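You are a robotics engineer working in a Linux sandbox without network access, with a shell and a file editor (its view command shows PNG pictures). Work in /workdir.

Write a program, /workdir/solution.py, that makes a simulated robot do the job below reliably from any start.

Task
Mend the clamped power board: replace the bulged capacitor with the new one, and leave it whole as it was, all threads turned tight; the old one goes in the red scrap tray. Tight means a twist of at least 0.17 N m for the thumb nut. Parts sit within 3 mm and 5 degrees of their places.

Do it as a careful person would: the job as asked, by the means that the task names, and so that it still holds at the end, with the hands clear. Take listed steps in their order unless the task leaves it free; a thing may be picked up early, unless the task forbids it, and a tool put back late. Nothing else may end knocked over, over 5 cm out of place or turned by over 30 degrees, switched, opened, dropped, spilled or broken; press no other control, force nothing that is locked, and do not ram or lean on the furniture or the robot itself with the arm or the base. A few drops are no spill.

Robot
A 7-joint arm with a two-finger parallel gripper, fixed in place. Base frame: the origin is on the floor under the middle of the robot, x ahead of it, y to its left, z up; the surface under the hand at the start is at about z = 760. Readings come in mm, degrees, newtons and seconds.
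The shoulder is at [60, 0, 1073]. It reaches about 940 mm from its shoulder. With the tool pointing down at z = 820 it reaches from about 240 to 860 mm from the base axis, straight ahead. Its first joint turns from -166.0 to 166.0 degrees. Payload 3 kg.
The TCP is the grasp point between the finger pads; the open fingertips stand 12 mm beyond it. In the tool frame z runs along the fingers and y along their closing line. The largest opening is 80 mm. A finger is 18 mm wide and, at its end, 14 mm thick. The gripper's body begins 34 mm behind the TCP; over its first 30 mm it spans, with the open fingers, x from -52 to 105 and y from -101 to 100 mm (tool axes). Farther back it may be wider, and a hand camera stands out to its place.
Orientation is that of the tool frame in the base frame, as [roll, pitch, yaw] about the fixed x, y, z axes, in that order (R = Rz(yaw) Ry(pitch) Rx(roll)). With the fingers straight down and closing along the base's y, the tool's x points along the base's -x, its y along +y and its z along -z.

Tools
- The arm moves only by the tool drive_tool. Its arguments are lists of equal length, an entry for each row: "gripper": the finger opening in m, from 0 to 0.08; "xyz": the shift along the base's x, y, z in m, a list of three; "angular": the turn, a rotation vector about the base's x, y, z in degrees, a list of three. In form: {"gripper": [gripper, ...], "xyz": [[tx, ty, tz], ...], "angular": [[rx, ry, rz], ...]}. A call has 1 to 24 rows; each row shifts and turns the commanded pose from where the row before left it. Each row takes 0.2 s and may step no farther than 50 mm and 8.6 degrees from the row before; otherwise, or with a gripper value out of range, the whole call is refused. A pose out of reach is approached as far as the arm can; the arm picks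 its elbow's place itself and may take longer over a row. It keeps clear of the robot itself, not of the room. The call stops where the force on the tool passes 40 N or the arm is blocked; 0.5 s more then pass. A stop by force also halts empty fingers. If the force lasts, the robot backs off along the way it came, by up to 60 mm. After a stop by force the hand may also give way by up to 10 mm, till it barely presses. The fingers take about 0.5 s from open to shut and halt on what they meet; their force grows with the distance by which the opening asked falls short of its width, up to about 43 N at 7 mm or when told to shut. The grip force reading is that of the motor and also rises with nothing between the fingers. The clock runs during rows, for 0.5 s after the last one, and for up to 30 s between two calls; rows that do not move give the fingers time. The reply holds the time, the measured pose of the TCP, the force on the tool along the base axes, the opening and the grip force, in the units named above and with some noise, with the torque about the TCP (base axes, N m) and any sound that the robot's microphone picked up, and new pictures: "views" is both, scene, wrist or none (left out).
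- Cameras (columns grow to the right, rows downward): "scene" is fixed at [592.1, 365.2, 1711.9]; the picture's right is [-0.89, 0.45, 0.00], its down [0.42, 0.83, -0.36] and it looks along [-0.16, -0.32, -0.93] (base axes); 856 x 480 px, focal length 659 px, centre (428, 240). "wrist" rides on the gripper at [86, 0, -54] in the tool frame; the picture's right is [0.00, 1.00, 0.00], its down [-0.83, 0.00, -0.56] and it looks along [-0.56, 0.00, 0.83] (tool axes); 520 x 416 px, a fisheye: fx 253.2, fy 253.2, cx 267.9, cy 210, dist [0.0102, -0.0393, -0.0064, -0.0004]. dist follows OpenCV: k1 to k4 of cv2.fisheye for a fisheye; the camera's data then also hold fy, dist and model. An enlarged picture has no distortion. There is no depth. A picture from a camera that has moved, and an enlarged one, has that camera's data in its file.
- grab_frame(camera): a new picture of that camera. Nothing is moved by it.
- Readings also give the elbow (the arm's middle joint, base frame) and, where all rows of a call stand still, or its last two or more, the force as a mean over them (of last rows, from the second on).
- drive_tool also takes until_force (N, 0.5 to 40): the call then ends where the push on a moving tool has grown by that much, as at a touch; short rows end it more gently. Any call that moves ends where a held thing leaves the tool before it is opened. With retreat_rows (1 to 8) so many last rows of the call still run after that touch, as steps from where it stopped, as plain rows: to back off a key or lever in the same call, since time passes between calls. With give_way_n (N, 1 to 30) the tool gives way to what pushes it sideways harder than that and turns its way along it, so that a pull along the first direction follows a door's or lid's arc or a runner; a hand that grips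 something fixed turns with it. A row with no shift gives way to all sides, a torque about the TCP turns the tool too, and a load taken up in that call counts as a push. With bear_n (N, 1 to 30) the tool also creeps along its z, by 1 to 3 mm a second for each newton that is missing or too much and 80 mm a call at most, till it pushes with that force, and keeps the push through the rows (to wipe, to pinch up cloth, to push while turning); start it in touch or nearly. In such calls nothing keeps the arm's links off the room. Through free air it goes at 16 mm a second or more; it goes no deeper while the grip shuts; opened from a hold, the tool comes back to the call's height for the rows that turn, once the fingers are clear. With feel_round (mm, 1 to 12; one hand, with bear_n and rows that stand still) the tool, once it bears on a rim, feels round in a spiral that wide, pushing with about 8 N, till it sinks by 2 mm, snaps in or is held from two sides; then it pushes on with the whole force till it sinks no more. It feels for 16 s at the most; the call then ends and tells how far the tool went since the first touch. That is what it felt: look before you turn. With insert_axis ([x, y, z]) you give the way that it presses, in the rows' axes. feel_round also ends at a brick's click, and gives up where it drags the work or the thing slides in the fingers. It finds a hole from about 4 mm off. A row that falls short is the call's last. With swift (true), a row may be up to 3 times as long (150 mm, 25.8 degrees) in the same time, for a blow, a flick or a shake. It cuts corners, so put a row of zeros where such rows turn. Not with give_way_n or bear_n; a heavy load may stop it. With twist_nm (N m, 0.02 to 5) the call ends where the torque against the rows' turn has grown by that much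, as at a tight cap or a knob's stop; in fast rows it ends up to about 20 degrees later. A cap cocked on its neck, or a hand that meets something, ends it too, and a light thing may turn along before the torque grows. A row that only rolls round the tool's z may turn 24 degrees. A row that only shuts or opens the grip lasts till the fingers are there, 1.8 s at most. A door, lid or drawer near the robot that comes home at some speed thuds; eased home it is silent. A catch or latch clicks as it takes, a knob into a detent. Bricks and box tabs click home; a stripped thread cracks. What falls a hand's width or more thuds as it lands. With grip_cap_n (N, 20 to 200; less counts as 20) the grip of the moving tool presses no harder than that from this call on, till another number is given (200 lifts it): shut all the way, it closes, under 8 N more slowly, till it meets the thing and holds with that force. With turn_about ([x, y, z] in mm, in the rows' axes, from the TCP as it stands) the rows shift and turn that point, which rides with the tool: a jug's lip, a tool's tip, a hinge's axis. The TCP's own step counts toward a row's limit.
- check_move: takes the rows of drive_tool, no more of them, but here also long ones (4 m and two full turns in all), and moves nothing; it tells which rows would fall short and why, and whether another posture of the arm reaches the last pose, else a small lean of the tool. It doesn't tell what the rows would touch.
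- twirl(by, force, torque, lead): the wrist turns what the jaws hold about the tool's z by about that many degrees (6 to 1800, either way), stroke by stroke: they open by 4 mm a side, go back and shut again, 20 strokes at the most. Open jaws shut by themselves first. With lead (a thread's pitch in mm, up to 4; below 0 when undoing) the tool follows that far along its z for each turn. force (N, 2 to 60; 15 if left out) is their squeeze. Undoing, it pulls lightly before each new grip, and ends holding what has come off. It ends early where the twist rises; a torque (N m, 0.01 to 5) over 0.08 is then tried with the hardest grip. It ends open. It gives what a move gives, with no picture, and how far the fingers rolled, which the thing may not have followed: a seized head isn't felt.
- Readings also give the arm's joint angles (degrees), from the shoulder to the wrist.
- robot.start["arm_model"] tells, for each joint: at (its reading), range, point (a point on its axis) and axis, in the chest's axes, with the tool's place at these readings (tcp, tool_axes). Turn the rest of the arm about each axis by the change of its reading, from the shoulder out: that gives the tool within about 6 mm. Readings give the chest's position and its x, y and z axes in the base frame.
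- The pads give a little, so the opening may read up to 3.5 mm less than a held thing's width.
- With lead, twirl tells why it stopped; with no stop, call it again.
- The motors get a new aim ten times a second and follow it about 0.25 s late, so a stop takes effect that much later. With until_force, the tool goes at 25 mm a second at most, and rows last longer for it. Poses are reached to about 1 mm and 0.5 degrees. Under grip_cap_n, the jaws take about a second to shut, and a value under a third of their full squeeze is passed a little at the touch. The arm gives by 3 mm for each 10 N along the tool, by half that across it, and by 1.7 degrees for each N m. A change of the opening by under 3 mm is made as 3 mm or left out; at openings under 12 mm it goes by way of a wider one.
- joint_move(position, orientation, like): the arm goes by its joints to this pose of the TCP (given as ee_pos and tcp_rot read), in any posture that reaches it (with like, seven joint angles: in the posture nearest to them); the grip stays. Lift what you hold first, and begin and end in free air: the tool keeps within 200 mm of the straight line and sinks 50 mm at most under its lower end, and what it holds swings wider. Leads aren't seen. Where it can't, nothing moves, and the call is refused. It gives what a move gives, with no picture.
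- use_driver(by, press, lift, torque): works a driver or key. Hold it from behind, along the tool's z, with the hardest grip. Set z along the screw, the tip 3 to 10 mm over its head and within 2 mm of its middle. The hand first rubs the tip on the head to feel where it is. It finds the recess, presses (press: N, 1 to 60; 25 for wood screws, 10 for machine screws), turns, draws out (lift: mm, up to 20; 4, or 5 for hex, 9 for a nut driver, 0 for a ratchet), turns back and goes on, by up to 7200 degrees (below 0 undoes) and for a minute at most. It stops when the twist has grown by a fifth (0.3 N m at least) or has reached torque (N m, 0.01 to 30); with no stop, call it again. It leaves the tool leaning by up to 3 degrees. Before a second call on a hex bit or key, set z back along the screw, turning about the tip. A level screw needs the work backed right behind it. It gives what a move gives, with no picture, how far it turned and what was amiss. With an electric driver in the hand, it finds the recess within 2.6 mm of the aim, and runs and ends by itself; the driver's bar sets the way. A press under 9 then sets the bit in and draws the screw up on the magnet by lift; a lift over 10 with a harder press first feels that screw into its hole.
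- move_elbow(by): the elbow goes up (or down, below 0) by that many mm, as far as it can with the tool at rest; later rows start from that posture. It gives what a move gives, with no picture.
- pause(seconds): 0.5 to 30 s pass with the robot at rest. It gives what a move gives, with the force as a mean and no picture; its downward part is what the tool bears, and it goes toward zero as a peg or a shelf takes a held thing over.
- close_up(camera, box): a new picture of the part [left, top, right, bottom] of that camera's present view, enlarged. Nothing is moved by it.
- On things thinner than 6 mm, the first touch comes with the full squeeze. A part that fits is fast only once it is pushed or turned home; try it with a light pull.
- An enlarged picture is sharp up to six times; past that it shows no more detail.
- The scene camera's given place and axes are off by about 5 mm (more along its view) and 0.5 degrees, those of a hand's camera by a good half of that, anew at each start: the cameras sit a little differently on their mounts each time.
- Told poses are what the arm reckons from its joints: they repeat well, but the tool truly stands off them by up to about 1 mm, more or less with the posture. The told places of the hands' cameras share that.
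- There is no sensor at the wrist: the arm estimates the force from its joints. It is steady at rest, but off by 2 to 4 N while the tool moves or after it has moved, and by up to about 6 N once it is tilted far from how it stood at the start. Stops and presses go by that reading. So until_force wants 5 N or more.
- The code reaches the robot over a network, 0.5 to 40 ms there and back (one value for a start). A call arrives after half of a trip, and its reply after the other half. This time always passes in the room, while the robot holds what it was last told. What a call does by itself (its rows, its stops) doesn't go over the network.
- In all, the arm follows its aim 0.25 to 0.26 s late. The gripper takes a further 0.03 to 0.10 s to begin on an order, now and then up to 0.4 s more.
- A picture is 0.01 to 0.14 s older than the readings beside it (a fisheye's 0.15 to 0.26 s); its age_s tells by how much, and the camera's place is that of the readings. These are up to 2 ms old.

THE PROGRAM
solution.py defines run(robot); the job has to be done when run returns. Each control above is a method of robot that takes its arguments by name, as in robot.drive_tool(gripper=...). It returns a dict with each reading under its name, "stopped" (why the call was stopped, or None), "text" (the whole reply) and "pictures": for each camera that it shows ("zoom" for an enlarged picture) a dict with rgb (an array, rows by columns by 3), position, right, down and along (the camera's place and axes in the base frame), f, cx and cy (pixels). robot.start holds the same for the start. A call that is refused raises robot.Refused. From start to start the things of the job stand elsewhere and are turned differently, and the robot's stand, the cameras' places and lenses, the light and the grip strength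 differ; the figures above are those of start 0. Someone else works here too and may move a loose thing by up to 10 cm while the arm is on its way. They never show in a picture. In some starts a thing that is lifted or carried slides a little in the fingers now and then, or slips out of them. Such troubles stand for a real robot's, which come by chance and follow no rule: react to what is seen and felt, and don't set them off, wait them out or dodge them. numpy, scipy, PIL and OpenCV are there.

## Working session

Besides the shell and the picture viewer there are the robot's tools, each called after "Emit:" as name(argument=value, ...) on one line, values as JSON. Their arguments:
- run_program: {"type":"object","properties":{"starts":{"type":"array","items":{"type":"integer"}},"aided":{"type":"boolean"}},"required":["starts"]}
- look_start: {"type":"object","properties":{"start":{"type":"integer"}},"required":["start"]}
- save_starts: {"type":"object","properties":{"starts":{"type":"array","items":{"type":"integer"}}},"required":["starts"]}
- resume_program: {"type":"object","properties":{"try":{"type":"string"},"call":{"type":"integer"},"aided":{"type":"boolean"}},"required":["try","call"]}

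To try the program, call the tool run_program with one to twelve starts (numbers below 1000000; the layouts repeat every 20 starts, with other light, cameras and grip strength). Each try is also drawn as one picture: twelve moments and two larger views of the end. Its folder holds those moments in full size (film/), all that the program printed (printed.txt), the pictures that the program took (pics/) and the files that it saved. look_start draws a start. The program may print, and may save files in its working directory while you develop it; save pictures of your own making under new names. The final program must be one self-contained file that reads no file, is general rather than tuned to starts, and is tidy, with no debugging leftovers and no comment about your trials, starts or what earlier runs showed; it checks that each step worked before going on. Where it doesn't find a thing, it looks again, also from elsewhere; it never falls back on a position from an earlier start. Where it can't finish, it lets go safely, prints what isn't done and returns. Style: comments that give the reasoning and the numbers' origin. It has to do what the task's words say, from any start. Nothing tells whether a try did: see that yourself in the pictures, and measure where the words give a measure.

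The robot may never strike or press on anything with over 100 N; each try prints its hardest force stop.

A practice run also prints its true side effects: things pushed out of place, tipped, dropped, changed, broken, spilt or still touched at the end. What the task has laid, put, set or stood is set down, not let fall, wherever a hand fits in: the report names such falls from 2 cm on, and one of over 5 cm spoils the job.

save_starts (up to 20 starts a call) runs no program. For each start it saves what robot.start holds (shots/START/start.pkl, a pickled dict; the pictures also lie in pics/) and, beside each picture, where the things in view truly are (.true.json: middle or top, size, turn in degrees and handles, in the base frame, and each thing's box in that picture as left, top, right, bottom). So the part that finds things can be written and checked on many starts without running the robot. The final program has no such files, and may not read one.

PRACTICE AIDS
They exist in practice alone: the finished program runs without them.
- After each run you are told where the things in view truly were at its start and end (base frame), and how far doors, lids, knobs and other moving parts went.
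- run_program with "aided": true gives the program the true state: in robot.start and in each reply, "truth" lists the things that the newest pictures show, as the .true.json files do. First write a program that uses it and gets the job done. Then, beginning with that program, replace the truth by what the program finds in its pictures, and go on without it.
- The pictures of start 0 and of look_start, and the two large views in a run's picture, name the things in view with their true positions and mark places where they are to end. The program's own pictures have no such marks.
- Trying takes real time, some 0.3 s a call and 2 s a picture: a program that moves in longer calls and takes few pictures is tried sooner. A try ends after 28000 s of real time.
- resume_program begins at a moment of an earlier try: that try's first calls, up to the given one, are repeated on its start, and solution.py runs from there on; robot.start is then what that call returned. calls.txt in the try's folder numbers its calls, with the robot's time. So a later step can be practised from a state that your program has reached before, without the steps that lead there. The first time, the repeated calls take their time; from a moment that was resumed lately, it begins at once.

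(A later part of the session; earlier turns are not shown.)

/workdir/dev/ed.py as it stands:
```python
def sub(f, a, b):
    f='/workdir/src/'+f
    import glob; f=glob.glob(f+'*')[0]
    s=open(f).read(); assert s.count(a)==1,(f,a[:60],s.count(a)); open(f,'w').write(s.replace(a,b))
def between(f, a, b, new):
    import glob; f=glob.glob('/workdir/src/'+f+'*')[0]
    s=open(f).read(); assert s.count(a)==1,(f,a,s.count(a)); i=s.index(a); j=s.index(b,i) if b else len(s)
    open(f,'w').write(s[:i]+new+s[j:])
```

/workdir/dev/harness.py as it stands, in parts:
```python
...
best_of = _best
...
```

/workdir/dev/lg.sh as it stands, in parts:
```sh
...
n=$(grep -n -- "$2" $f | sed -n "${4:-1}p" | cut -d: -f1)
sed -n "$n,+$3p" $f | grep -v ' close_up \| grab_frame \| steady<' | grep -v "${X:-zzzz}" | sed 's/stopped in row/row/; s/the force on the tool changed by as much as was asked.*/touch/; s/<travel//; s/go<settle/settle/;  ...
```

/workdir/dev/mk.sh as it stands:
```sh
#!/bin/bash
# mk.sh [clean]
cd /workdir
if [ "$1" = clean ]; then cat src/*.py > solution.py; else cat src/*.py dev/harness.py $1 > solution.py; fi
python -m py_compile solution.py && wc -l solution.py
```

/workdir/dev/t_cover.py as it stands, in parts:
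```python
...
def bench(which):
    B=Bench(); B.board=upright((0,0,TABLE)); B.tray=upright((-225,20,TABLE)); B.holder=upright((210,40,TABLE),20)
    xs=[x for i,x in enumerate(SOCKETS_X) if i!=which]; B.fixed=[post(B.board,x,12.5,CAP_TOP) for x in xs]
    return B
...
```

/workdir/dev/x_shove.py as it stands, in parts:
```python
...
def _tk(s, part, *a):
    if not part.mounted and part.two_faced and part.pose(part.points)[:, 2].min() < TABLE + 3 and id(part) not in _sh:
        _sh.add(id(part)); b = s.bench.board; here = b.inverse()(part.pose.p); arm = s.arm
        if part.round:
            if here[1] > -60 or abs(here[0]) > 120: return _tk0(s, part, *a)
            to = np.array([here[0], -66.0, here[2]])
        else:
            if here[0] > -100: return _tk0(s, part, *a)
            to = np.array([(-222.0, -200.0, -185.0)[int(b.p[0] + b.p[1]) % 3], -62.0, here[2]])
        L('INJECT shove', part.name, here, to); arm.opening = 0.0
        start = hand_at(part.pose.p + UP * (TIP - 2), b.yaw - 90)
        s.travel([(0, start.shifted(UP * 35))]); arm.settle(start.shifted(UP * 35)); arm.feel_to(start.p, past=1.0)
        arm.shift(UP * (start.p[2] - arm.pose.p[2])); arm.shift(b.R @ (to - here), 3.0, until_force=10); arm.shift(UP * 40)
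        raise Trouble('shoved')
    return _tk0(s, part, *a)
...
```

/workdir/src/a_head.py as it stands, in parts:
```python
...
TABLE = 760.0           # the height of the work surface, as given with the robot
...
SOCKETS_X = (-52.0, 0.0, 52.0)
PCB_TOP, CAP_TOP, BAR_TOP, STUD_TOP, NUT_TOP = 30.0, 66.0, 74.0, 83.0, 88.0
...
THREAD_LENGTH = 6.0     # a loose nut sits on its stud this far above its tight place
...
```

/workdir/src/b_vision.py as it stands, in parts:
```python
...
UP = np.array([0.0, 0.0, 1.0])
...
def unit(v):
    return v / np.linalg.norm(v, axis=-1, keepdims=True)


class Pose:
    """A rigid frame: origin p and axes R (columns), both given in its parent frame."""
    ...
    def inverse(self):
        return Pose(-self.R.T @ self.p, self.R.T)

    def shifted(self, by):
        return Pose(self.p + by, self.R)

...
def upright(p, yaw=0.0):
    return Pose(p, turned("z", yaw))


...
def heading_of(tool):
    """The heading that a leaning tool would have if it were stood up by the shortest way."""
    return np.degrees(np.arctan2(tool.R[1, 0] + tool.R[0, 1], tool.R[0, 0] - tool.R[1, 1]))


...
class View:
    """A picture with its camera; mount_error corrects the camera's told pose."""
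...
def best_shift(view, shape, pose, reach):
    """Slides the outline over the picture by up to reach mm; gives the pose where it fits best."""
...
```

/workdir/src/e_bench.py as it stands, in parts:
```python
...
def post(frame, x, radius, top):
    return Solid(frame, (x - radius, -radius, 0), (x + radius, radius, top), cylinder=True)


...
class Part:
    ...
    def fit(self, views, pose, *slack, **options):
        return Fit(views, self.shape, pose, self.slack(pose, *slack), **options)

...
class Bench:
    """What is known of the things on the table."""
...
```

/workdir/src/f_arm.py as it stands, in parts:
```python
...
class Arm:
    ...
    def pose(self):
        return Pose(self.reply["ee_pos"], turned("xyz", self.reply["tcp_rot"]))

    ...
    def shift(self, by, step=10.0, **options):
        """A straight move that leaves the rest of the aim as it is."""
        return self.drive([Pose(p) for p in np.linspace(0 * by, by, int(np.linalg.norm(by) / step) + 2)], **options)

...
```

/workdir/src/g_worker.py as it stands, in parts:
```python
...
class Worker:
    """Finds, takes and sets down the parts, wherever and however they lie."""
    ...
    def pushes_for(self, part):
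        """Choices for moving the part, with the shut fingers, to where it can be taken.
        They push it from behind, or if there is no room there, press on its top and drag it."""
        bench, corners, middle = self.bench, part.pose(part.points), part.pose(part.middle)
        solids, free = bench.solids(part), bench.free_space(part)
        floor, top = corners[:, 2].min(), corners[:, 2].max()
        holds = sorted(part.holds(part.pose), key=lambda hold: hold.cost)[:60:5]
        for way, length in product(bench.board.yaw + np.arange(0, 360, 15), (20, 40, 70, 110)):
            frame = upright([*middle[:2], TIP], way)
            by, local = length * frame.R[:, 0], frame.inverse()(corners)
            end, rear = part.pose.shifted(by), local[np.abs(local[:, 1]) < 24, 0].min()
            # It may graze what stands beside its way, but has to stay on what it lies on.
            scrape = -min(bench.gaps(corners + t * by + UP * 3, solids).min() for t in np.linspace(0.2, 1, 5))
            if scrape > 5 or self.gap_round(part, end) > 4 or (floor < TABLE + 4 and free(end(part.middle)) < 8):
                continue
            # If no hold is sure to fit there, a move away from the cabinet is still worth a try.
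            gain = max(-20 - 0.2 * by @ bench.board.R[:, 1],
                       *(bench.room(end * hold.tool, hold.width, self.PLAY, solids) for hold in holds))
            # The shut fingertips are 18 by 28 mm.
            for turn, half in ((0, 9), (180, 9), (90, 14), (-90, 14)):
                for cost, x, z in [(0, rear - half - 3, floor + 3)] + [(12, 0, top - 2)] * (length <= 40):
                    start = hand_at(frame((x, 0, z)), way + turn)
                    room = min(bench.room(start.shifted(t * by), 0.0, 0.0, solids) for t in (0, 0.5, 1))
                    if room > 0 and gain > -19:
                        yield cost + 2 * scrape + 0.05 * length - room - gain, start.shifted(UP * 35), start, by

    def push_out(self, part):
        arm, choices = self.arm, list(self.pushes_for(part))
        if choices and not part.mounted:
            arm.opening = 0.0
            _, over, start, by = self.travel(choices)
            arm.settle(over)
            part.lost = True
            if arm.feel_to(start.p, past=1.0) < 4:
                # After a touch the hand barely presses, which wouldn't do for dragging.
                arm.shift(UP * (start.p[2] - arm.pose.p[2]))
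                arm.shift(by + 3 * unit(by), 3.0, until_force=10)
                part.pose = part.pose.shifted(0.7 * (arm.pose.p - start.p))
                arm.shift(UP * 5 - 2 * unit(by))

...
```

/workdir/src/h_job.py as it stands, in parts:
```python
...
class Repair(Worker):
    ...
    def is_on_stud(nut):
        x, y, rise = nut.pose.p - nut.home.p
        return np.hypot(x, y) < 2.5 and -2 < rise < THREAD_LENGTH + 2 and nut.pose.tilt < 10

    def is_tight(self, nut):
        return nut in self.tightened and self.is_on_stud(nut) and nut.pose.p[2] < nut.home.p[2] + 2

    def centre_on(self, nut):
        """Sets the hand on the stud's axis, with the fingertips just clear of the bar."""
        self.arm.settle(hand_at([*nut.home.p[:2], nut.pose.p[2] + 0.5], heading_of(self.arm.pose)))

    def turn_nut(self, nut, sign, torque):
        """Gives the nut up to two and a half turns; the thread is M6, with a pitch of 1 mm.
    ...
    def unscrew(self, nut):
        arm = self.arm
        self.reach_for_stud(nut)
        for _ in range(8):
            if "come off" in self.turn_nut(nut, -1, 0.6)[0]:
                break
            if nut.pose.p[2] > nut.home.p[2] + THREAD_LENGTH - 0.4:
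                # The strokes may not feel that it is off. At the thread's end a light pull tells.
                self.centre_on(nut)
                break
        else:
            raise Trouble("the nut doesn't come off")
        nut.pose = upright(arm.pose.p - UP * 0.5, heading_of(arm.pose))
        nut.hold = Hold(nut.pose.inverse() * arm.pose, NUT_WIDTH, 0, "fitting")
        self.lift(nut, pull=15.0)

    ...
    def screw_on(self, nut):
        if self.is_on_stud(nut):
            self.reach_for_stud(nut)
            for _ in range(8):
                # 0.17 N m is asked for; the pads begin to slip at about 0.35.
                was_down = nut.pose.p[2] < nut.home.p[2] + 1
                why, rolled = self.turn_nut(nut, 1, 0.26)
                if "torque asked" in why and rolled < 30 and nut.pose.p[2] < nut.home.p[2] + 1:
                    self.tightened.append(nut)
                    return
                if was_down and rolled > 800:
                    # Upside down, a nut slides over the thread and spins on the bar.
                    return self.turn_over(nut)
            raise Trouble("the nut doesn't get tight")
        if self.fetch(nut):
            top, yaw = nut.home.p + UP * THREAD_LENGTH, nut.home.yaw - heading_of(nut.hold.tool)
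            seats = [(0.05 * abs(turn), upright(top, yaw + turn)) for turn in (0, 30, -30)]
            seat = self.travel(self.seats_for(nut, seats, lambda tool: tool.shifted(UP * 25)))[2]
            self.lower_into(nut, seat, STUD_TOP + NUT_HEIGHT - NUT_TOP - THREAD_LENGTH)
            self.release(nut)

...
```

```bash
cd /workdir; for r in runs/076_*; do echo $r; sed -n '/INJECT shove/,$p' $r/log.txt | grep "INJECT\|TROUBLE\|shift<push_out\|feel_to<push_out\|>> find \|>> take" | sed 's/<_po.*bar / /; s/ w [0-9].* g[0-9]* / /; s/stopped in row/row/; s/: the force on.*//' | cut -c1-130 | head -40; done
```

```text
runs/076_start2026
INJECT shove bar [-159.39  -95.33    8.  ] [-200.  -62.    8.]
!!! TROUBLE shoved
    >> find bar (-160.9 -94.7 8.3|0.6 r0.0 p0.2) mid [-160.9   -94.68    4.31] cpu 0.2
    >> take bar fitting w13.0 tool [5.  0.  6.5] [0. 0. 0.] cpu 2.9
    >> find bar (-0.3 0.6 74.1|0.1 r0.0 p0.1) mid [-0.29  0.62 70.08] cpu 0.4
    >> find thumb nut (160.4 -91.7 14.2|-90.0 r-0.0 p0.1) mid [160.4  -91.72   7.23] cpu 0.2
    >> take thumb nut fitting w24.0 tool [0.  0.  0.5] [0. 0. 0.] cpu 3.4
    >> find thumb nut (94.0 -0.3 94.2|-90.0 r0.0 p0.1) mid [93.97 -0.31 87.18] cpu 0.2
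    >> find thumb nut (94.0 -0.4 88.5|-90.0 r0.1 p0.0) mid [94.01 -0.37 81.47] cpu 0.2
    >> find thumb nut (0.6 -94.0 14.3|-90.0 r0.1 p0.1) mid [  0.63 -94.     7.29] cpu 0.2
INJECT shove thumb nut [  0.62 -94.01  14.29] [  0.62 -66.    14.29]
!!! TROUBLE the arm was stopped (row 1
    >> find thumb nut (1.9 -87.1 14.1|-90.0 r0.1 p0.2) mid [  1.96 -87.12   7.11] cpu 0.3
    >> take thumb nut fitting w24.0 tool [0.  0.  0.5] [ 0.  0. 15.] cpu 8.1
    >> find thumb nut (-93.9 -0.5 94.3|-90.0 r0.1 p0.1) mid [-93.87  -0.49  87.28] cpu 0.2
    >> find thumb nut (-94.1 -0.3 88.2|-90.0 r0.1 p0.1) mid [-94.1   -0.31  81.23] cpu 0.3
    >> find bulged capacitor (-225.7 16.1 16.1|tilt 89 z->89.8 x->89.8) mid [-225.81   -4.36   15.56] cpu 0.4
runs/076_start2028
INJECT shove bar [-180.    -94.53    8.25] [-185.    -62.      8.25]
!!! TROUBLE shoved
    >> find bar (-183.1 -73.3 8.5|1.0 r-0.1 p-0.2) mid [-183.14  -73.26    4.49] cpu 11.3
    >> take bar moving w13.0 tool [35.   0.   6.5] [0. 0. 0.] cpu 4.1
    >> find bar (-179.8 -95.0 8.3|0.4 r-0.0 p-0.1) mid [-179.78  -95.01    4.27] cpu 0.4
    >> take bar fitting w13.0 tool [5.  0.  6.5] [0. 0. 0.] cpu 2.5
    >> find bar (0.2 0.6 74.2|0.0 r0.1 p-0.0) mid [ 0.17  0.61 70.23] cpu 0.4
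    >> find thumb nut (201.8 9.7 14.3|-90.0 r0.2 p0.1) mid [201.81   9.68   7.3 ] cpu 0.2
    >> take thumb nut fitting w24.0 tool [0.  0.  0.5] [  0.   0. -30.] cpu 3.8
    >> find thumb nut (94.1 -0.4 94.5|-90.0 r0.1 p0.1) mid [94.09 -0.42 87.49] cpu 0.2
    >> find thumb nut (94.0 -0.3 88.4|-90.0 r0.1 p0.1) mid [93.99 -0.25 81.44] cpu 0.4
    >> find thumb nut (20.3 -95.9 14.5|-90.0 r0.1 p0.1) mid [ 20.27 -95.91   7.51] cpu 0.3
INJECT shove thumb nut [ 20.26 -95.92  14.51] [ 20.26 -66.    14.51]
!!! TROUBLE shoved
    >> find thumb nut (20.2 -67.8 14.2|-90.0 r-0.0 p0.3) mid [ 20.24 -67.79   7.23] cpu 5.5
    >> take thumb nut fitting w24.0 tool [0.  0.  0.5] [0. 0. 0.] cpu 21.0
    >> find thumb nut (-94.0 -0.5 94.5|-90.0 r0.2 p0.1) mid [-93.96  -0.49  87.47] cpu 0.2
    >> find thumb nut (-94.0 -0.4 88.1|-90.0 r0.1 p0.1) mid [-94.04  -0.43  81.14] cpu 0.4
    >> find bulged capacitor (-220.7 12.2 16.2|tilt 90 z->89.4 x->89.4) mid [-220.87   -8.27   16.09] cpu 0.4
runs/076_start2029
```

```bash
cd /workdir; sed -n 255,425p runs/074_start48129/calls.txt | awk '{printf "%s:%s:%s ", $1, int($2), substr($4,1,2)}'; echo; cat dev/t_push.py; ls runs/*/*.pkl | grep -v "/v[0-9]" | tail -5
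```

```text
255:681:ch 256:684:dr 257:688:dr 258:689:dr 259:689:gr 260:690:cl 261:691:cl 262:694:dr 263:696:jo 264:696:ch 265:699:dr 266:700:dr 267:700:gr 268:700:ch 269:701:dr 270:702:dr 271:702:gr 272:707:ch 273:711:dr 274:712:dr 275:712:gr 276:713:ch 277:718:dr 278:719:dr 279:719:gr 280:749:ch 281:754:dr 282:757:dr 283:759:dr 284:760:dr 285:761:dr 286:766:dr 287:766:dr 288:768:dr 289:769:dr 290:772:dr 291:774:jo 292:774:ch 293:777:dr 294:778:dr 295:778:gr 296:784:ch 297:787:dr 298:788:dr 299:788:gr 300:789:ch 301:795:dr 302:796:dr 303:796:gr 304:823:ch 305:825:dr 306:829:dr 307:830:dr 308:832:dr 309:833:dr 310:837:dr 311:838:dr 312:840:dr 313:841:dr 314:844:dr 315:847:jo 316:847:ch 317:850:dr 318:851:dr 319:851:gr 320:858:ch 321:861:dr 322:862:dr 323:862:gr 324:863:ch 325:869:dr 326:870:dr 327:870:gr 328:899:ch 329:904:dr 330:906:dr 331:910:dr 332:911:dr 333:915:dr 334:916:dr 335:918:dr 336:919:dr 337:922:dr 338:926:jo 339:926:ch 340:928:dr 341:929:dr 342:929:gr 343:936:ch 344:939:dr 345:940:dr 346:940:gr 347:941:ch 348:946:dr 349:947:dr 350:947:gr 351:969:ch 352:974:dr 353:977:dr 354:979:dr 355:983:dr 356:984:dr 357:986:dr 358:987:dr 359:990:dr 360:992:jo 361:993:ch 362:996:dr 363:997:dr 364:997:gr 365:1003:ch 366:1007:dr 367:1008:dr 368:1008:gr 369:1009:ch 370:1014:dr 371:1015:dr 372:1015:gr 373:1043:ch 374:1045:dr 375:1049:dr 376:1050:dr 377:1052:dr 378:1056:dr 379:1057:dr 380:1058:dr 381:1059:dr 382:1063:dr 383:1063:dr 384:1067:dr 385:1068:jo 386:1068:ch 387:1071:dr 388:1072:dr 389:1072:gr 390:1078:ch 391:1081:dr 392:1082:dr 393:1082:gr 394:1083:ch 395:1088:dr 396:1089:dr 397:1089:gr 398:1103:ch 399:1108:dr 400:1112:dr 401:1113:dr 402:1113:gr 403:1113:cl 404:1113:cl 405:1115:dr 406:1116:dr 407:1117:dr 408:1121:dr 409:1122:dr 410:1124:dr 411:1124:ch 412:1125:dr 413:1128:dr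 414:1130:jo 415:1131:ch 416:1133:dr 417:1134:dr 418:1134:gr 419:1141:ch 420:1144:dr 421:1145:dr 422:1145:gr 423:1146:ch 424:1151:dr 425:1152:dr 
exec(open('/workdir/dev/v.py').read())
exec(open('/workdir/src/f_arm.py').read()); exec(open('/workdir/src/g_worker.py').read())
from multiprocessing import Pool
import time
def one(seed):
    rng=np.random.default_rng(seed); kind=sys.argv[1]; which=rng.integers(3)
    B=Bench(); B.board=upright((0,0,TABLE)); B.tray=upright((-225,20,TABLE)); B.holder=upright((210,40,TABLE),20)
    B.fixed=[post(B.board,x,12.5,CAP_TOP) for i,x in enumerate(SOCKETS_X) if i!=which]
    B.free_space=lambda part:(lambda p:30)
    part={'cap':B.old,'nut':B.nuts[0],'rim':B.nuts[0]}[kind]; part.home=upright((0,0,TABLE+66))
    if kind in('nut','rim'):
        B.fixed=[post(B.board,x,12.5,CAP_TOP) for x in SOCKETS_X]; B.bar.pose=B.board*Pose((0,0,BAR_TOP))
    else: B.bar.pose=upright((-160,-95,TABLE+8))
    S=B.solids(part)
    dense=np.vstack([ring(part.width/2,np.linspace(0,-part.height,5),16),part.points])
    while True:
        x,y=rng.uniform(-280,200),rng.uniform(-70,60); z=PCB_TOP if abs(x)<115 and y>-40 else 4 if x<-170 and y>-50 else 0
        R=turned('yz',(90 if kind in('cap','rim') else 0,rng.uniform(0,360)))
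        pose=part.laid(R,np.array([x,y,TABLE+z+0.1]))
        if B.gaps(pose(dense),S).min()>(-0.3 if z==PCB_TOP else -3): break
    part.pose=pose; part.pose=pose=part.named_anew(pose)
    for hold in sorted(part.holds(pose),key=lambda h:h.cost):
        if B.room(pose*hold.tool,hold.width,4.0,S)>0: return (x,y,0,1,0)
    W=Worker.__new__(Worker); W.bench=B; t=time.time(); ch=list(W.pushes_for(part))
    return (x,y,bearing(pose.R[:,2]),0,len(ch))
t=time.time()
with Pool(2) as p: R=np.array(p.map(one,range(int(sys.argv[2])),2))
print(sys.argv[1],'share',R[:,3].mean(),'t',round(time.time()-t)); print(R[R[:,3]==0][:24,[0,1,2,4]].round().astype(int).tolist())
runs/025_start0/bottom80.pkl
runs/025_start0/side30.pkl
runs/025_start0/side80.pkl
runs/025_start0/top30.pkl
runs/025_start0/top80.pkl
```

```bash
cd /workdir; cat > dev/t_bar.py <<'EOF'
import json,glob,time,sys
ns={}; exec(open('/workdir/src/a_head.py').read()+''.join(open(f).read() for f in sorted(glob.glob('/workdir/src/[b-g]_*.py'))),globals())
np.set_printoptions(suppress=True,precision=1)
board=upright((552,170,TABLE),-45)
B=Bench(); B.board=board; B.tray=board*upright((-225,20,0)); B.holder=upright((757,26,TABLE),-67)
B.fixed=[post(B.board,x,12.5,CAP_TOP) for x in SOCKETS_X]
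B.free_space=lambda part:(lambda p:30)
bar=B.bar; bar.home=board*Pose((0,0,BAR_TOP))
d='/workdir/runs/074_start48129/pics/'
ns=sorted(int(f.split('/')[-1].split('_')[0]) for f in glob.glob(d+'*wrist.png'))
for n in [n for n in ns if 285<n<470]:
    pic=json.load(open(d+'%03d_wrist.json'%n)); pic['rgb']=cv2.imread(d+'%03d_wrist.png'%n)[:,:,::-1]
    v=View(pic)
    st=[best_shift(v,bar_shape,board*upright((-200,y,8),a),45) for a in (-4,0,4) for y in (-70,-120)]
    f=best_of(bar.fit([v],p,4,1,1,3) for p,_ in st); q=board.inverse()*f.pose
    print(n,q.p,round(q.yaw,1),round(f.share,2))
EOF
python dev/t_bar.py
```

```text
292 [-206.7  -69.6    8. ] -2.4 1.0
296 [-206.8  -69.5    8.2] -2.3 1.0
300 [-212.2  -64.2    7.9] -2.4 0.99
305 [-210.8  -73.8    7.9] -2.4 1.0
322 [-206.7  -69.7    7.8] -2.3 1.0
326 [-212.1  -64.2    8. ] -2.4 1.0
331 [-211.2  -73.4    7.8] -2.4 1.0
348 [-207.5  -70.1    8.3] -2.6 0.93
352 [-212.2  -64.2    8. ] -2.4 1.0
356 [-211.1  -73.5    7.8] -2.4 1.0
372 [-206.7  -69.6    8. ] -2.3 1.0
376 [-212.   -63.9    7.9] -2.4 1.0
381 [-211.3  -73.5    7.9] -2.4 1.0
396 [-206.6  -69.8    7.9] -2.3 1.0
400 [-212.   -64.1    8. ] -2.4 1.0
404 [-211.3  -73.4    7.9] -2.4 1.0
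422 [-207.1 -109.9    7.9] -2.7 1.0
426 [-212.4 -104.4    7.9] -2.8 1.0
430 [-211.8 -113.5    7.9] -2.8 1.0
436 [-210.8 -104.3    7.8] -2.8 0.94
452 [-207.1 -136.9    8. ] -5.5 1.0
456 [-212.8 -140.9    8.2] -0.0 0.45
460 [-210.5 -139.9    8.1] -5.8 1.0
467 [-207.  -136.2    8.2] -5.7 1.0
```

```bash
cd /workdir; sed '/^d=/,$d' dev/t_bar.py > dev/t_bar2.py; cat >> dev/t_bar2.py <<'EOF'
bar.pose=board*upright((-210,-69.2,8),-2.4); bar.mounted=False
W=Worker.__new__(Worker); W.bench=B; t=time.time(); ch=sorted(W.pushes_for(bar),key=lambda c:c[0]); print(len(ch),time.time()-t)
for c,over,start,by in ch[:16]:
    q=board.inverse()*start; print(round(c,1),q.p,round(heading_of(q)),board.R.T@by)
EOF
python dev/t_bar2.py
```

```text
28 12.712808847427368
7.3 [-322.9  -39.    15. ] -15 [19.3 -5.2  0. ]
7.3 [-322.9  -39.    15. ] 165 [19.3 -5.2  0. ]
10.2 [-327.7  -37.7   15. ] 75 [19.3 -5.2  0. ]
10.2 [-327.7  -37.7   15. ] -105 [19.3 -5.2  0. ]
12.8 [-210.   -69.2   18. ] -90 [  0. -40.   0.]
12.8 [-210.   -69.2   18. ] 90 [  0. -40.   0.]
15.8 [-210.   -69.2   18. ] -90 [  0. -20.   0.]
15.8 [-210.   -69.2   18. ] 90 [  0. -20.   0.]
16.5 [-210.   -69.2   18. ] -105 [-10.4 -38.6   0. ]
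16.5 [-210.   -69.2   18. ] 75 [-10.4 -38.6   0. ]
16.5 [-210.   -69.2   18. ] -75 [ 10.4 -38.6   0. ]
16.5 [-210.   -69.2   18. ] 105 [ 10.4 -38.6   0. ]
17.8 [-210.   -69.2   18. ] 0 [  0. -40.   0.]
17.8 [-210.   -69.2   18. ] 180 [  0. -40.   0.]
19.3 [-210.   -69.2   18. ] -105 [ -5.2 -19.3   0. ]
19.3 [-210.   -69.2   18. ] 75 [ -5.2 -19.3   0. ]
```

```bash
cd /workdir; python - <<'EOF'
import glob,re,numpy as np
A=[];B=[]
for f in sorted(glob.glob('runs/0[4-7]*/log.txt')):
    L=open(f).read().split('\n')
    for i,l in enumerate(L):
        if 'twirl<' in l and 'screw_on' in l and 'torque asked' in l and abs(float(re.search(r"rolled': (-?[\d.]+)",l).group(1)))<30:
            for m in L[i:i+8]:
                if 'FIT  nut_shape' in m:
                    A.append((float(re.search(r'\((\S+) (\S+) (\S+)\|',m).group(3))-88,f[5:20])); break
z=np.array([a[0] for a in A]); print(len(z),z.mean().round(2),z.std().round(2),np.percentile(z,[0,1,5,50,95,99,100]).round(2)); print(sorted(A)[-5:],sorted(A)[:3])
EOF
```

```text
102 0.13 0.2 [-0.3 -0.2 -0.2  0.1  0.4  0.7  0.8]
[(0.5, '040_start19/log'), (0.5, '058_start1059/l'), (0.5, '066_start3005/l'), (0.7000000000000028, '040_start20/log'), (0.7999999999999972, '040_start20/log')] [(-0.29999999999999716, '058_start1060/l'), (-0.20000000000000284, '047_start16/log'), (-0.20000000000000284, '050_start41/log')]
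```

```bash
cd /workdir; python - <<'EOF'
exec(open('dev/ed.py').read())
sub('h_', '''        for _ in range(8):
            if "come off" in self.turn_nut(nut, -1, 0.6)[0]:
                break
            if nut.pose.p[2] > nut.home.p[2] + THREAD_LENGTH - 0.4:
                # The strokes may not feel that it is off. At the thread's end a light pull tells.
''', '''        for count in range(1, 9):
            if "come off" in self.turn_nut(nut, -1, 0.6)[0]:
                break
            if 2.5 * count > THREAD_LENGTH and nut.pose.p[2] > nut.home.p[2] + THREAD_LENGTH - 1:
                # The strokes may not feel that it is off. At the thread's end a light pull tells.
''')
between('h_', "    def is_tight(self, nut):", "    def centre_on(self, nut):", '''    def is_down(self, nut):
        """At the height where it bears on the bar; one picture tells that to within 1 mm."""
        return self.is_on_stud(nut) and nut.pose.p[2] < nut.home.p[2] + 1.6

    def is_tight(self, nut):
        return nut in self.tightened and self.is_down(nut)

''')
sub('h_', '''                # 0.17 N m is asked for; the pads begin to slip at about 0.35.
                was_down = nut.pose.p[2] < nut.home.p[2] + 1
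                why, rolled = self.turn_nut(nut, 1, 0.26)
                if "torque asked" in why and rolled < 30 and nut.pose.p[2] < nut.home.p[2] + 1:
''', '''                was_down = self.is_down(nut)
                # 0.17 N m is asked for; the pads begin to slip at about 0.35.
                why, rolled = self.turn_nut(nut, 1, 0.26)
                if "torque asked" in why and rolled < 30 and self.is_down(nut):
''')
sub('g_', '''        for way, length in product(bench.board.yaw + np.arange(0, 360, 15), (20, 40, 70, 110)):
''', '''        # Pushed at a slant, the bar would only turn.
        ways = bench.board.yaw + np.arange(0, 360, 15) if part.round else part.pose.yaw + np.arange(0, 360, 90)
        for way, length in product(ways, (20, 40, 70, 110)):
''')
EOF
python dev/t_bar2.py; grep -n "rise\b.*home\|home.p\[2\]" src/h_job.py; python - <<'EOF'
import glob,re,numpy as np
A=[]
for f in sorted(glob.glob('/workdir/runs/0[4-7]*/log.txt')):
    for m in re.finditer(r'>> find thumb nut \((-?9[3-5]\.\d) (-?[01]\.\d) (8[6-9]\.\d|90\.\d)\|',open(f).read()): A.append(float(m.group(3))-88)
print(len(A),np.percentile(A,[0,1,5,50,95,99,100]).round(2))
EOF
```

```text
8 3.2792673110961914
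13.4 [-210.   -69.2   18. ] -92 [ -1.7 -40.    0. ]
13.4 [-210.   -69.2   18. ] 88 [ -1.7 -40.    0. ]
16.4 [-210.   -69.2   18. ] -92 [ -0.8 -20.    0. ]
16.4 [-210.   -69.2   18. ] 88 [ -0.8 -20.    0. ]
18.2 [-210.   -69.2   18. ] 178 [ -1.7 -40.    0. ]
18.2 [-210.   -69.2   18. ] -2 [ -1.7 -40.    0. ]
21.2 [-210.   -69.2   18. ] 178 [ -0.8 -20.    0. ]
21.2 [-210.   -69.2   18. ] -2 [ -0.8 -20.    0. ]
190:        x, y, rise = nut.pose.p - nut.home.p
195:        return self.is_on_stud(nut) and nut.pose.p[2] < nut.home.p[2] + 1.6
230:            if 2.5 * count > THREAD_LENGTH and nut.pose.p[2] > nut.home.p[2] + THREAD_LENGTH - 1:
318:        seat = Pose([*socket.pose.p[:2], new.home.p[2]], new.home.R)
113 [-0.2  -0.18  0.06  0.4   0.64  0.89  0.9 ]
```

```bash
cd /workdir; python - <<'EOF'
exec(open('dev/ed.py').read())
sub('h_', "nut.home.p[2] + 1.6", "nut.home.p[2] + 1.8")
sub('h_', "                if was_down and rolled > 800:", '                if was_down and rolled > 800 and not why:')
EOF
cat dev/x_slide.py; grep -h -B8 "turn_over" runs/0[56]*/log.txt | grep "twirl<" | sed 's/.*{/{/' | sort | uniq -c | sort -rn | head -5
```

```text
# ---- practice only: pretends once per part that the hold can't be measured
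_ck0 = Worker.check_hold; _cks = set()
def _ck(s, part):
    if id(part) not in _cks and part is not s.bench.nuts[0]:
        _cks.add(id(part)); old = part.least_share; part.least_share = 2
        try: return _ck0(s, part)
        finally: part.least_share = old
    return _ck0(s, part)
Worker.check_hold = _ck
      4 {'fingers rolled': 900.0} 
```

```bash
cd /workdir; for r in 076_start2026 076_start2028; do grep -A16 "INJECT shove bar" runs/$r/log.txt | grep -v "settle\|travel" | sed 's/<_tk.*bar / /; s/ w [0-9].* g[0-9]* / /; s/stopped in row/row/; s/: the force on.*//' | cut -c1-130 | head -9; done
```

```text
INJECT shove bar [-159.39  -95.33    8.  ] [-200.  -62.    8.]
268 t682 shift<feel_to (-159.4 -94.7 20.3|-89.9 r0.0 p0.0) F [0.2, 0.8, -1.2]  row 18
269 t684 shift<feel_to (-159.2 -94.7 20.3|-89.9 r0.0 p0.0) F [-0.4, 0.6, -0.9]  row 2
270 t684 shift<feel_to (-159.2 -94.7 20.3|-89.9 r0.0 p0.0) F [0.9, -0.5, -1.7]  row 2
271 t685 shift (-159.2 -94.7 20.3|-89.9 r0.0 p0.0) F [0.6, -2.0, 5.4]  
272 t686 shift (-161.3 -93.6 20.1|-89.9 r0.1 p-0.1) F [0.3, 1.6, -1.0]  row 3
      TRUTH hold-down bar(-163 -94 4|0 t0)
273 t688 shift (-161.3 -94.6 59.9|-89.9 r0.0 p-0.1) F [-0.2, -0.4, -3.7]  
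!!! TROUBLE shoved
INJECT shove bar [-180.    -94.53    8.25] [-185.    -62.      8.25]
262 t668 shift<feel_to (-180.2 -94.9 20.4|-90.0 r0.0 p0.0) F [-0.1, 0.1, 1.4]  row 19
      TRUTH hold-down bar(-181 -94 4|-0 t0)
263 t669 shift<feel_to (-180.2 -94.9 20.4|-90.0 r0.0 p0.0) F [0.0, 0.1, 1.5]  row 2
264 t670 shift<feel_to (-180.1 -94.9 20.4|-90.0 r0.0 p0.0) F [0.0, 0.2, 1.4]  row 2
      TRUTH hold-down bar(-182 -94 4|-0 t0)
265 t671 shift (-180.2 -94.9 20.3|-90.0 r0.0 p0.0) F [-1.3, -0.3, 7.2]  
266 t673 shift (-182.7 -75.0 20.5|-90.0 r0.0 p0.0) F [-0.5, 0.0, 4.9]  row 9
      TRUTH hold-down bar(-184 -73 4|1 t0)
```

```bash
cd /workdir; python - <<'EOF'
exec(open('dev/ed.py').read())
sub('g_', "                arm.shift(by + 3 * unit(by), 3.0, until_force=10)\n", "                arm.shift(by + 3 * unit(by), 3.0, until_force=16)\n")
s=open('dev/x_shove.py').read()
s=s.replace("(-222.0, -200.0, -185.0)[int(b.p[0] + b.p[1]) % 3], -62.0","-215.0, -70.0").replace("until_force=10","until_force=16").replace("if here[1] > -60 or abs(here[0]) > 120:","if True:")
s+='''
_lf0 = Worker.lift; _sl = set()
def _lf(s, part, **k):
    if not part.two_faced and id(part) not in _sl:
        _sl.add(id(part)); by = UP * (15 if part is s.bench.old else 12); L('INJECT slid', part.name)
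        s.arm.shift(by, rest=3); part.pose = part.pose.shifted(by)
    return _lf0(s, part, **k)
Worker.lift = _lf
'''
open('dev/x_shove.py','w').write(s)
EOF
dev/mk.sh dev/x_shove.py
```

```text
1912 solution.py
```

Emit:
run_program(starts=[2049,2048,2046], aided=true)

```text
start 2049: the program ran to its end; ended at 1249 s after 464 calls; force stops 1, the hardest at 40 N; side effects: none; picture: runs/077_start2049/film.png
truly, at the start (base frame, mm): hold-down bar middle [552.0, 170.0, 830.0], turned -45.0 degrees; new capacitor middle [757.0, 26.0, 785.0], turned -67.0 degrees; thumb nut middle [485.0, 236.0, 841.0], turned -45.0 degrees; thumb nut middle [618.0, 103.0, 841.0], turned -45.0 degrees; bulged capacitor middle [552.0, 170.0, 806.0], turned -45.0 degrees; scrap top [407.0, 343.0, 764.0], turned -45.0 degrees; capacitor holder middle [757.0, 26.0, 768.0], turned -67.0 degrees
truly, at the end (base frame, mm): hold-down bar middle [552.0, 170.0, 830.0], turned -45.0 degrees; new capacitor middle [552.0, 170.0, 806.0], turned -45.0 degrees; thumb nut middle [485.0, 236.0, 841.0], turned 76.0 degrees; thumb nut middle [618.0, 103.0, 841.0], turned -113.0 degrees; bulged capacitor middle [409.0, 344.0, 784.0], turned -57.0 degrees; scrap top [407.0, 343.0, 764.0], turned -45.0 degrees; red scrap tray middle [407.0, 343.0, 775.0], turned -45.0 degrees; small parts cabinet middle [647.0, 421.0, 884.0], turned 135.0 degrees
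Trying again: shoved.
The board is mended.

start 2048: the program ran to its end; ended at 1355 s after 526 calls; force stops 1, the hardest at 40 N; side effects: none; picture: runs/077_start2048/film.png
truly, at the start (base frame, mm): hold-down bar middle [510.0, -170.0, 830.0], turned -90.0 degrees; new capacitor middle [438.0, -371.0, 785.0], turned -83.0 degrees; thumb nut middle [510.0, -76.0, 841.0], turned -90.0 degrees; thumb nut middle [510.0, -264.0, 841.0], turned -90.0 degrees; bulged capacitor middle [510.0, -170.0, 806.0], turned -90.0 degrees; scrap top [530.0, 55.0, 764.0], turned -90.0 degrees; red scrap tray middle [530.0, 55.0, 775.0], turned -90.0 degrees
truly, at the end (base frame, mm): hold-down bar middle [511.0, -170.0, 830.0], turned -90.0 degrees; new capacitor middle [510.0, -170.0, 806.0], turned -90.0 degrees; thumb nut middle [510.0, -76.0, 841.0], turned -97.0 degrees; thumb nut middle [510.0, -264.0, 841.0], turned -130.0 degrees; bulged capacitor middle [512.0, 53.0, 776.0], turned -80.0 degrees; scrap top [530.0, 55.0, 764.0], turned -90.0 degrees; red scrap tray middle [530.0, 55.0, 775.0], turned -90.0 degrees; small parts cabinet middle [755.0, -60.0, 884.0], turned 90.0 degrees
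Trying again: shoved.
Trying again: the thumb nut isn't where it was a moment ago.
The board is mended.

start 2046: the program ran to its end; ended at 1584 s after 680 calls; force stops 1, the hardest at 40 N; side effects: none; picture: runs/077_start2046/film.png
truly, at the start (base frame, mm): hold-down bar middle [410.0, 240.0, 830.0], turned -45.0 degrees; new capacitor middle [559.0, 41.0, 785.0], turned -41.0 degrees; thumb nut middle [344.0, 307.0, 841.0], turned -45.0 degrees; thumb nut middle [477.0, 174.0, 841.0], turned -45.0 degrees; bulged capacitor middle [410.0, 240.0, 806.0], turned -45.0 degrees; scrap top [265.0, 414.0, 764.0], turned -45.0 degrees; small parts cabinet middle [506.0, 491.0, 884.0], turned 135.0 degrees; red scrap tray middle [265.0, 414.0, 775.0], turned -45.0 degrees; capacitor holder middle [559.0, 41.0, 768.0], turned -41.0 degrees
truly, at the end (base frame, mm): hold-down bar middle [411.0, 241.0, 830.0], turned -45.0 degrees; new capacitor middle [410.0, 240.0, 806.0], turned -45.0 degrees; thumb nut middle [344.0, 307.0, 841.0], turned 110.0 degrees; thumb nut middle [477.0, 174.0, 841.0], turned -160.0 degrees; bulged capacitor middle [253.0, 398.0, 776.0], turned -35.0 degrees; scrap top [265.0, 414.0, 764.0], turned -45.0 degrees; red scrap tray middle [265.0, 414.0, 775.0], turned -45.0 degrees; small parts cabinet middle [506.0, 491.0, 884.0], turned 135.0 degrees
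Trying again: the thumb nut slipped out of the fingers.
Trying again: the new capacitor slipped out of the fingers.
Trying again: the new capacitor isn't where it was a moment ago.
Trying again: the new capacitor has tipped too far in the fingers.
Trying again: shoved.
The board is mended.
```

```bash
cd /workdir; for r in runs/077_*; do echo $r; sed -n '/INJECT/,$p' $r/log.txt | grep "INJECT\|TROUBLE\|PUSHED\|>> find b\|>> find n\|>> take\|feel_to<set_down<scrap" | grep -v nut | sed 's/<_po.*bar / /; s/ w [0-9].* g[0-9]* / /; s/stopped in row/row/; s/: the force on.*//; s/ mid .*//; s/ tool .*//' | cut -c1-110 | head -28; done
```

```text
runs/077_start2046
INJECT slid bulged capacitor
    >> take bulged capacitor fitting w25.0
179 t571 shift<feel_to<set_down<scrap (-225.0 22.8 49.9|-0.0 r0.2 p0.3) F [-0.3, 0.4, 1.2]  row 10
180 t572 shift<feel_to<set_down<scrap (-225.0 22.7 49.9|-0.0 r0.2 p0.3) F [-0.3, 0.4, 0.9]  row 3
181 t574 shift<feel_to<set_down<scrap (-225.0 22.7 49.9|-0.0 r0.2 p0.3) F [0.0, 0.3, 1.2]  row 3
    >> find bulged capacitor (-225.8 16.5 16.0|tilt 88 z->99.9 x->99.9)
    >> find new capacitor (246.7 -36.2 46.1|3.9 r-0.0 p-0.0)
INJECT slid new capacitor
    >> take new capacitor fitting w25.0
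!!! TROUBLE the new capacitor slipped out of the fingers
    >> find new capacitor (25.1 0.4 42.0|tilt 90 z->-9.0 x->-9.0)
    >> take new capacitor moving w25.0
    >> find new capacitor (221.2 46.6 12.6|tilt 96 z->0.1 x->-179.9)
!!! TROUBLE the new capacitor isn't where it was a moment ago
    >> find new capacitor (221.1 46.3 12.7|tilt 90 z->-0.4 x->-0.4)
    >> take new capacitor raising w25.0
!!! TROUBLE the new capacitor has tipped too far in the fingers
    >> find new capacitor (247.1 -42.5 47.6|-146.3 r-16.0 p10.1)
    >> take new capacitor fitting w25.0
    >> find new capacitor (0.1 0.1 66.0|0.0 r-0.3 p0.1)
    >> find bar (-159.5 -94.4 8.3|-0.1 r0.0 p-0.0)
INJECT shove bar [-159.54  -94.42    8.27] [-215.    -70.      8.27]
!!! TROUBLE shoved
    >> find bar (-175.2 -85.8 9.3|0.2 r0.0 p0.6)
    >> take bar fitting w13.0
    >> find bar (-0.0 0.3 74.4|0.2 r-0.1 p0.2)
    >> find bulged capacitor (-225.8 16.3 15.9|tilt 88 z->100.1 x->100.1)
runs/077_start2048
INJECT slid bulged capacitor
    >> take bulged capacitor fitting w25.0
179 t578 shift<feel_to<set_down<scrap (-224.8 23.8 49.9|-0.8 r0.2 p0.1) F [1.4, -0.6, 0.8]  row 11
180 t579 shift<feel_to<set_down<scrap (-224.7 23.8 49.9|-0.8 r0.2 p0.1) F [1.1, -0.5, 1.4]  row 3
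181 t580 shift<feel_to<set_down<scrap (-224.7 23.8 49.9|-0.8 r0.2 p0.1) F [0.8, -0.5, 1.4]  row 3
    >> find bulged capacitor (-226.0 18.0 15.7|tilt 88 z->100.4 x->100.4)
    >> find new capacitor (201.7 -72.1 46.1|6.7 r0.0 p0.0)
INJECT slid new capacitor
    >> take new capacitor fitting w25.0
    >> find new capacitor (0.6 -0.3 66.0|-0.2 r0.0 p0.8)
    >> find bar (-160.6 -93.8 8.1|0.3 r-0.0 p0.1)
INJECT shove bar [-160.55  -93.81    8.11] [-215.    -70.      8.11]
!!! TROUBLE shoved
    >> find bar (-195.8 -76.7 8.3|0.3 r-0.2 p0.1)
    >> take bar moving w13.0
    >> find bar (-179.4 -108.7 8.1|0.0 r0.0 p-0.1)
    >> take bar fitting w13.0
    >> find bar (-0.1 0.6 74.5|0.2 r-0.2 p0.3)
    >> find bulged capacitor (-225.5 18.5 15.7|tilt 88 z->100.1 x->100.1)
runs/077_start2049
INJECT slid bulged capacitor
    >> take bulged capacitor fitting w25.0
182 t566 shift<feel_to<set_down<scrap (-223.3 21.9 51.7|-0.1 r0.2 p0.0) F [0.0, 0.2, 1.6]  row 9
183 t567 shift<feel_to<set_down<scrap (-223.3 21.8 51.7|-0.1 r0.2 p0.0) F [-0.7, 0.8, 2.3]  row 3
184 t568 shift<feel_to<set_down<scrap (-223.4 21.8 51.7|-0.1 r0.2 p0.0) F [0.0, 0.2, 0.0]  row 3
    >> find bulged capacitor (-223.5 23.0 6.4|tilt 179 z->40.3 x->-0.0)
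    >> find new capacitor (247.4 43.3 46.1|-22.5 r-0.1 p-0.1)
INJECT slid new capacitor
    >> take new capacitor fitting w25.0
    >> find new capacitor (0.6 -0.0 66.2|0.2 r-0.6 p0.7)
    >> find bar (-160.4 -99.1 8.2|-0.3 r0.0 p-0.1)
INJECT shove bar [-160.41  -99.09    8.23] [-215.    -70.      8.23]
!!! TROUBLE shoved
    >> find bar (-182.2 -86.4 8.2|-0.5 r-0.2 p0.1)
    >> take bar fitting w13.0
    >> find bar (0.4 0.7 74.1|0.0 r0.1 p0.0)
    >> find bulged capacitor (-223.8 23.7 6.1|tilt 179 z->67.7 x->-0.0)
```

```bash
cd /workdir && cat dev/mk.sh && dev/mk.sh clean && awk 'length>120' solution.py | head; wc solution.py; cp solution.py dev/sol_078.py; grep -n "passed its limit" runs/077_*/log.txt | head; python -c "import ast;ast.parse(open('solution.py').read())"; grep -n "open(\|log.txt\|truth" solution.py
```

```text
#!/bin/bash
# mk.sh [clean]
cd /workdir
if [ "$1" = clean ]; then cat src/*.py > solution.py; else cat src/*.py dev/harness.py $1 > solution.py; fi
python -m py_compile solution.py && wc -l solution.py
1769 solution.py
 1769 11623 92288 solution.py
runs/077_start2046/log.txt:653:489 t1035 shift<_tk<fetch<lay_bar (-177.8 -87.0 20.6|-90.2 r0.0 p0.1) F [0.4, -0.7, 1.6] w 0.0 0.1 q7 30.8 E-9 g328  stopped in row 9: the force on the tool passed its limit at 40 N (the readings are from after the stop); the c
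runs/077_start2048/log.txt:339:273 t703 shift<_tk<fetch<lay_bar (-201.7 -76.1 20.5|-89.9 r0.0 p-0.2) F [1.3, 0.3, 1.9] w 0.0 0.1 q7 12.0 E-7 g326  stopped in row 17: the force on the tool passed its limit at 40 N (the readings are from after the stop); the 
runs/077_start2049/log.txt:336:273 t683 shift<_tk<fetch<lay_bar (-185.9 -86.2 20.8|-89.7 r-0.0 p0.0) F [-0.2, 0.8, 0.9] w 0.0 0.0 q7 0.8 E-8 g339  stopped in row 12: the force on the tool passed its limit at 40 N (the readings are from after the stop); the 
```

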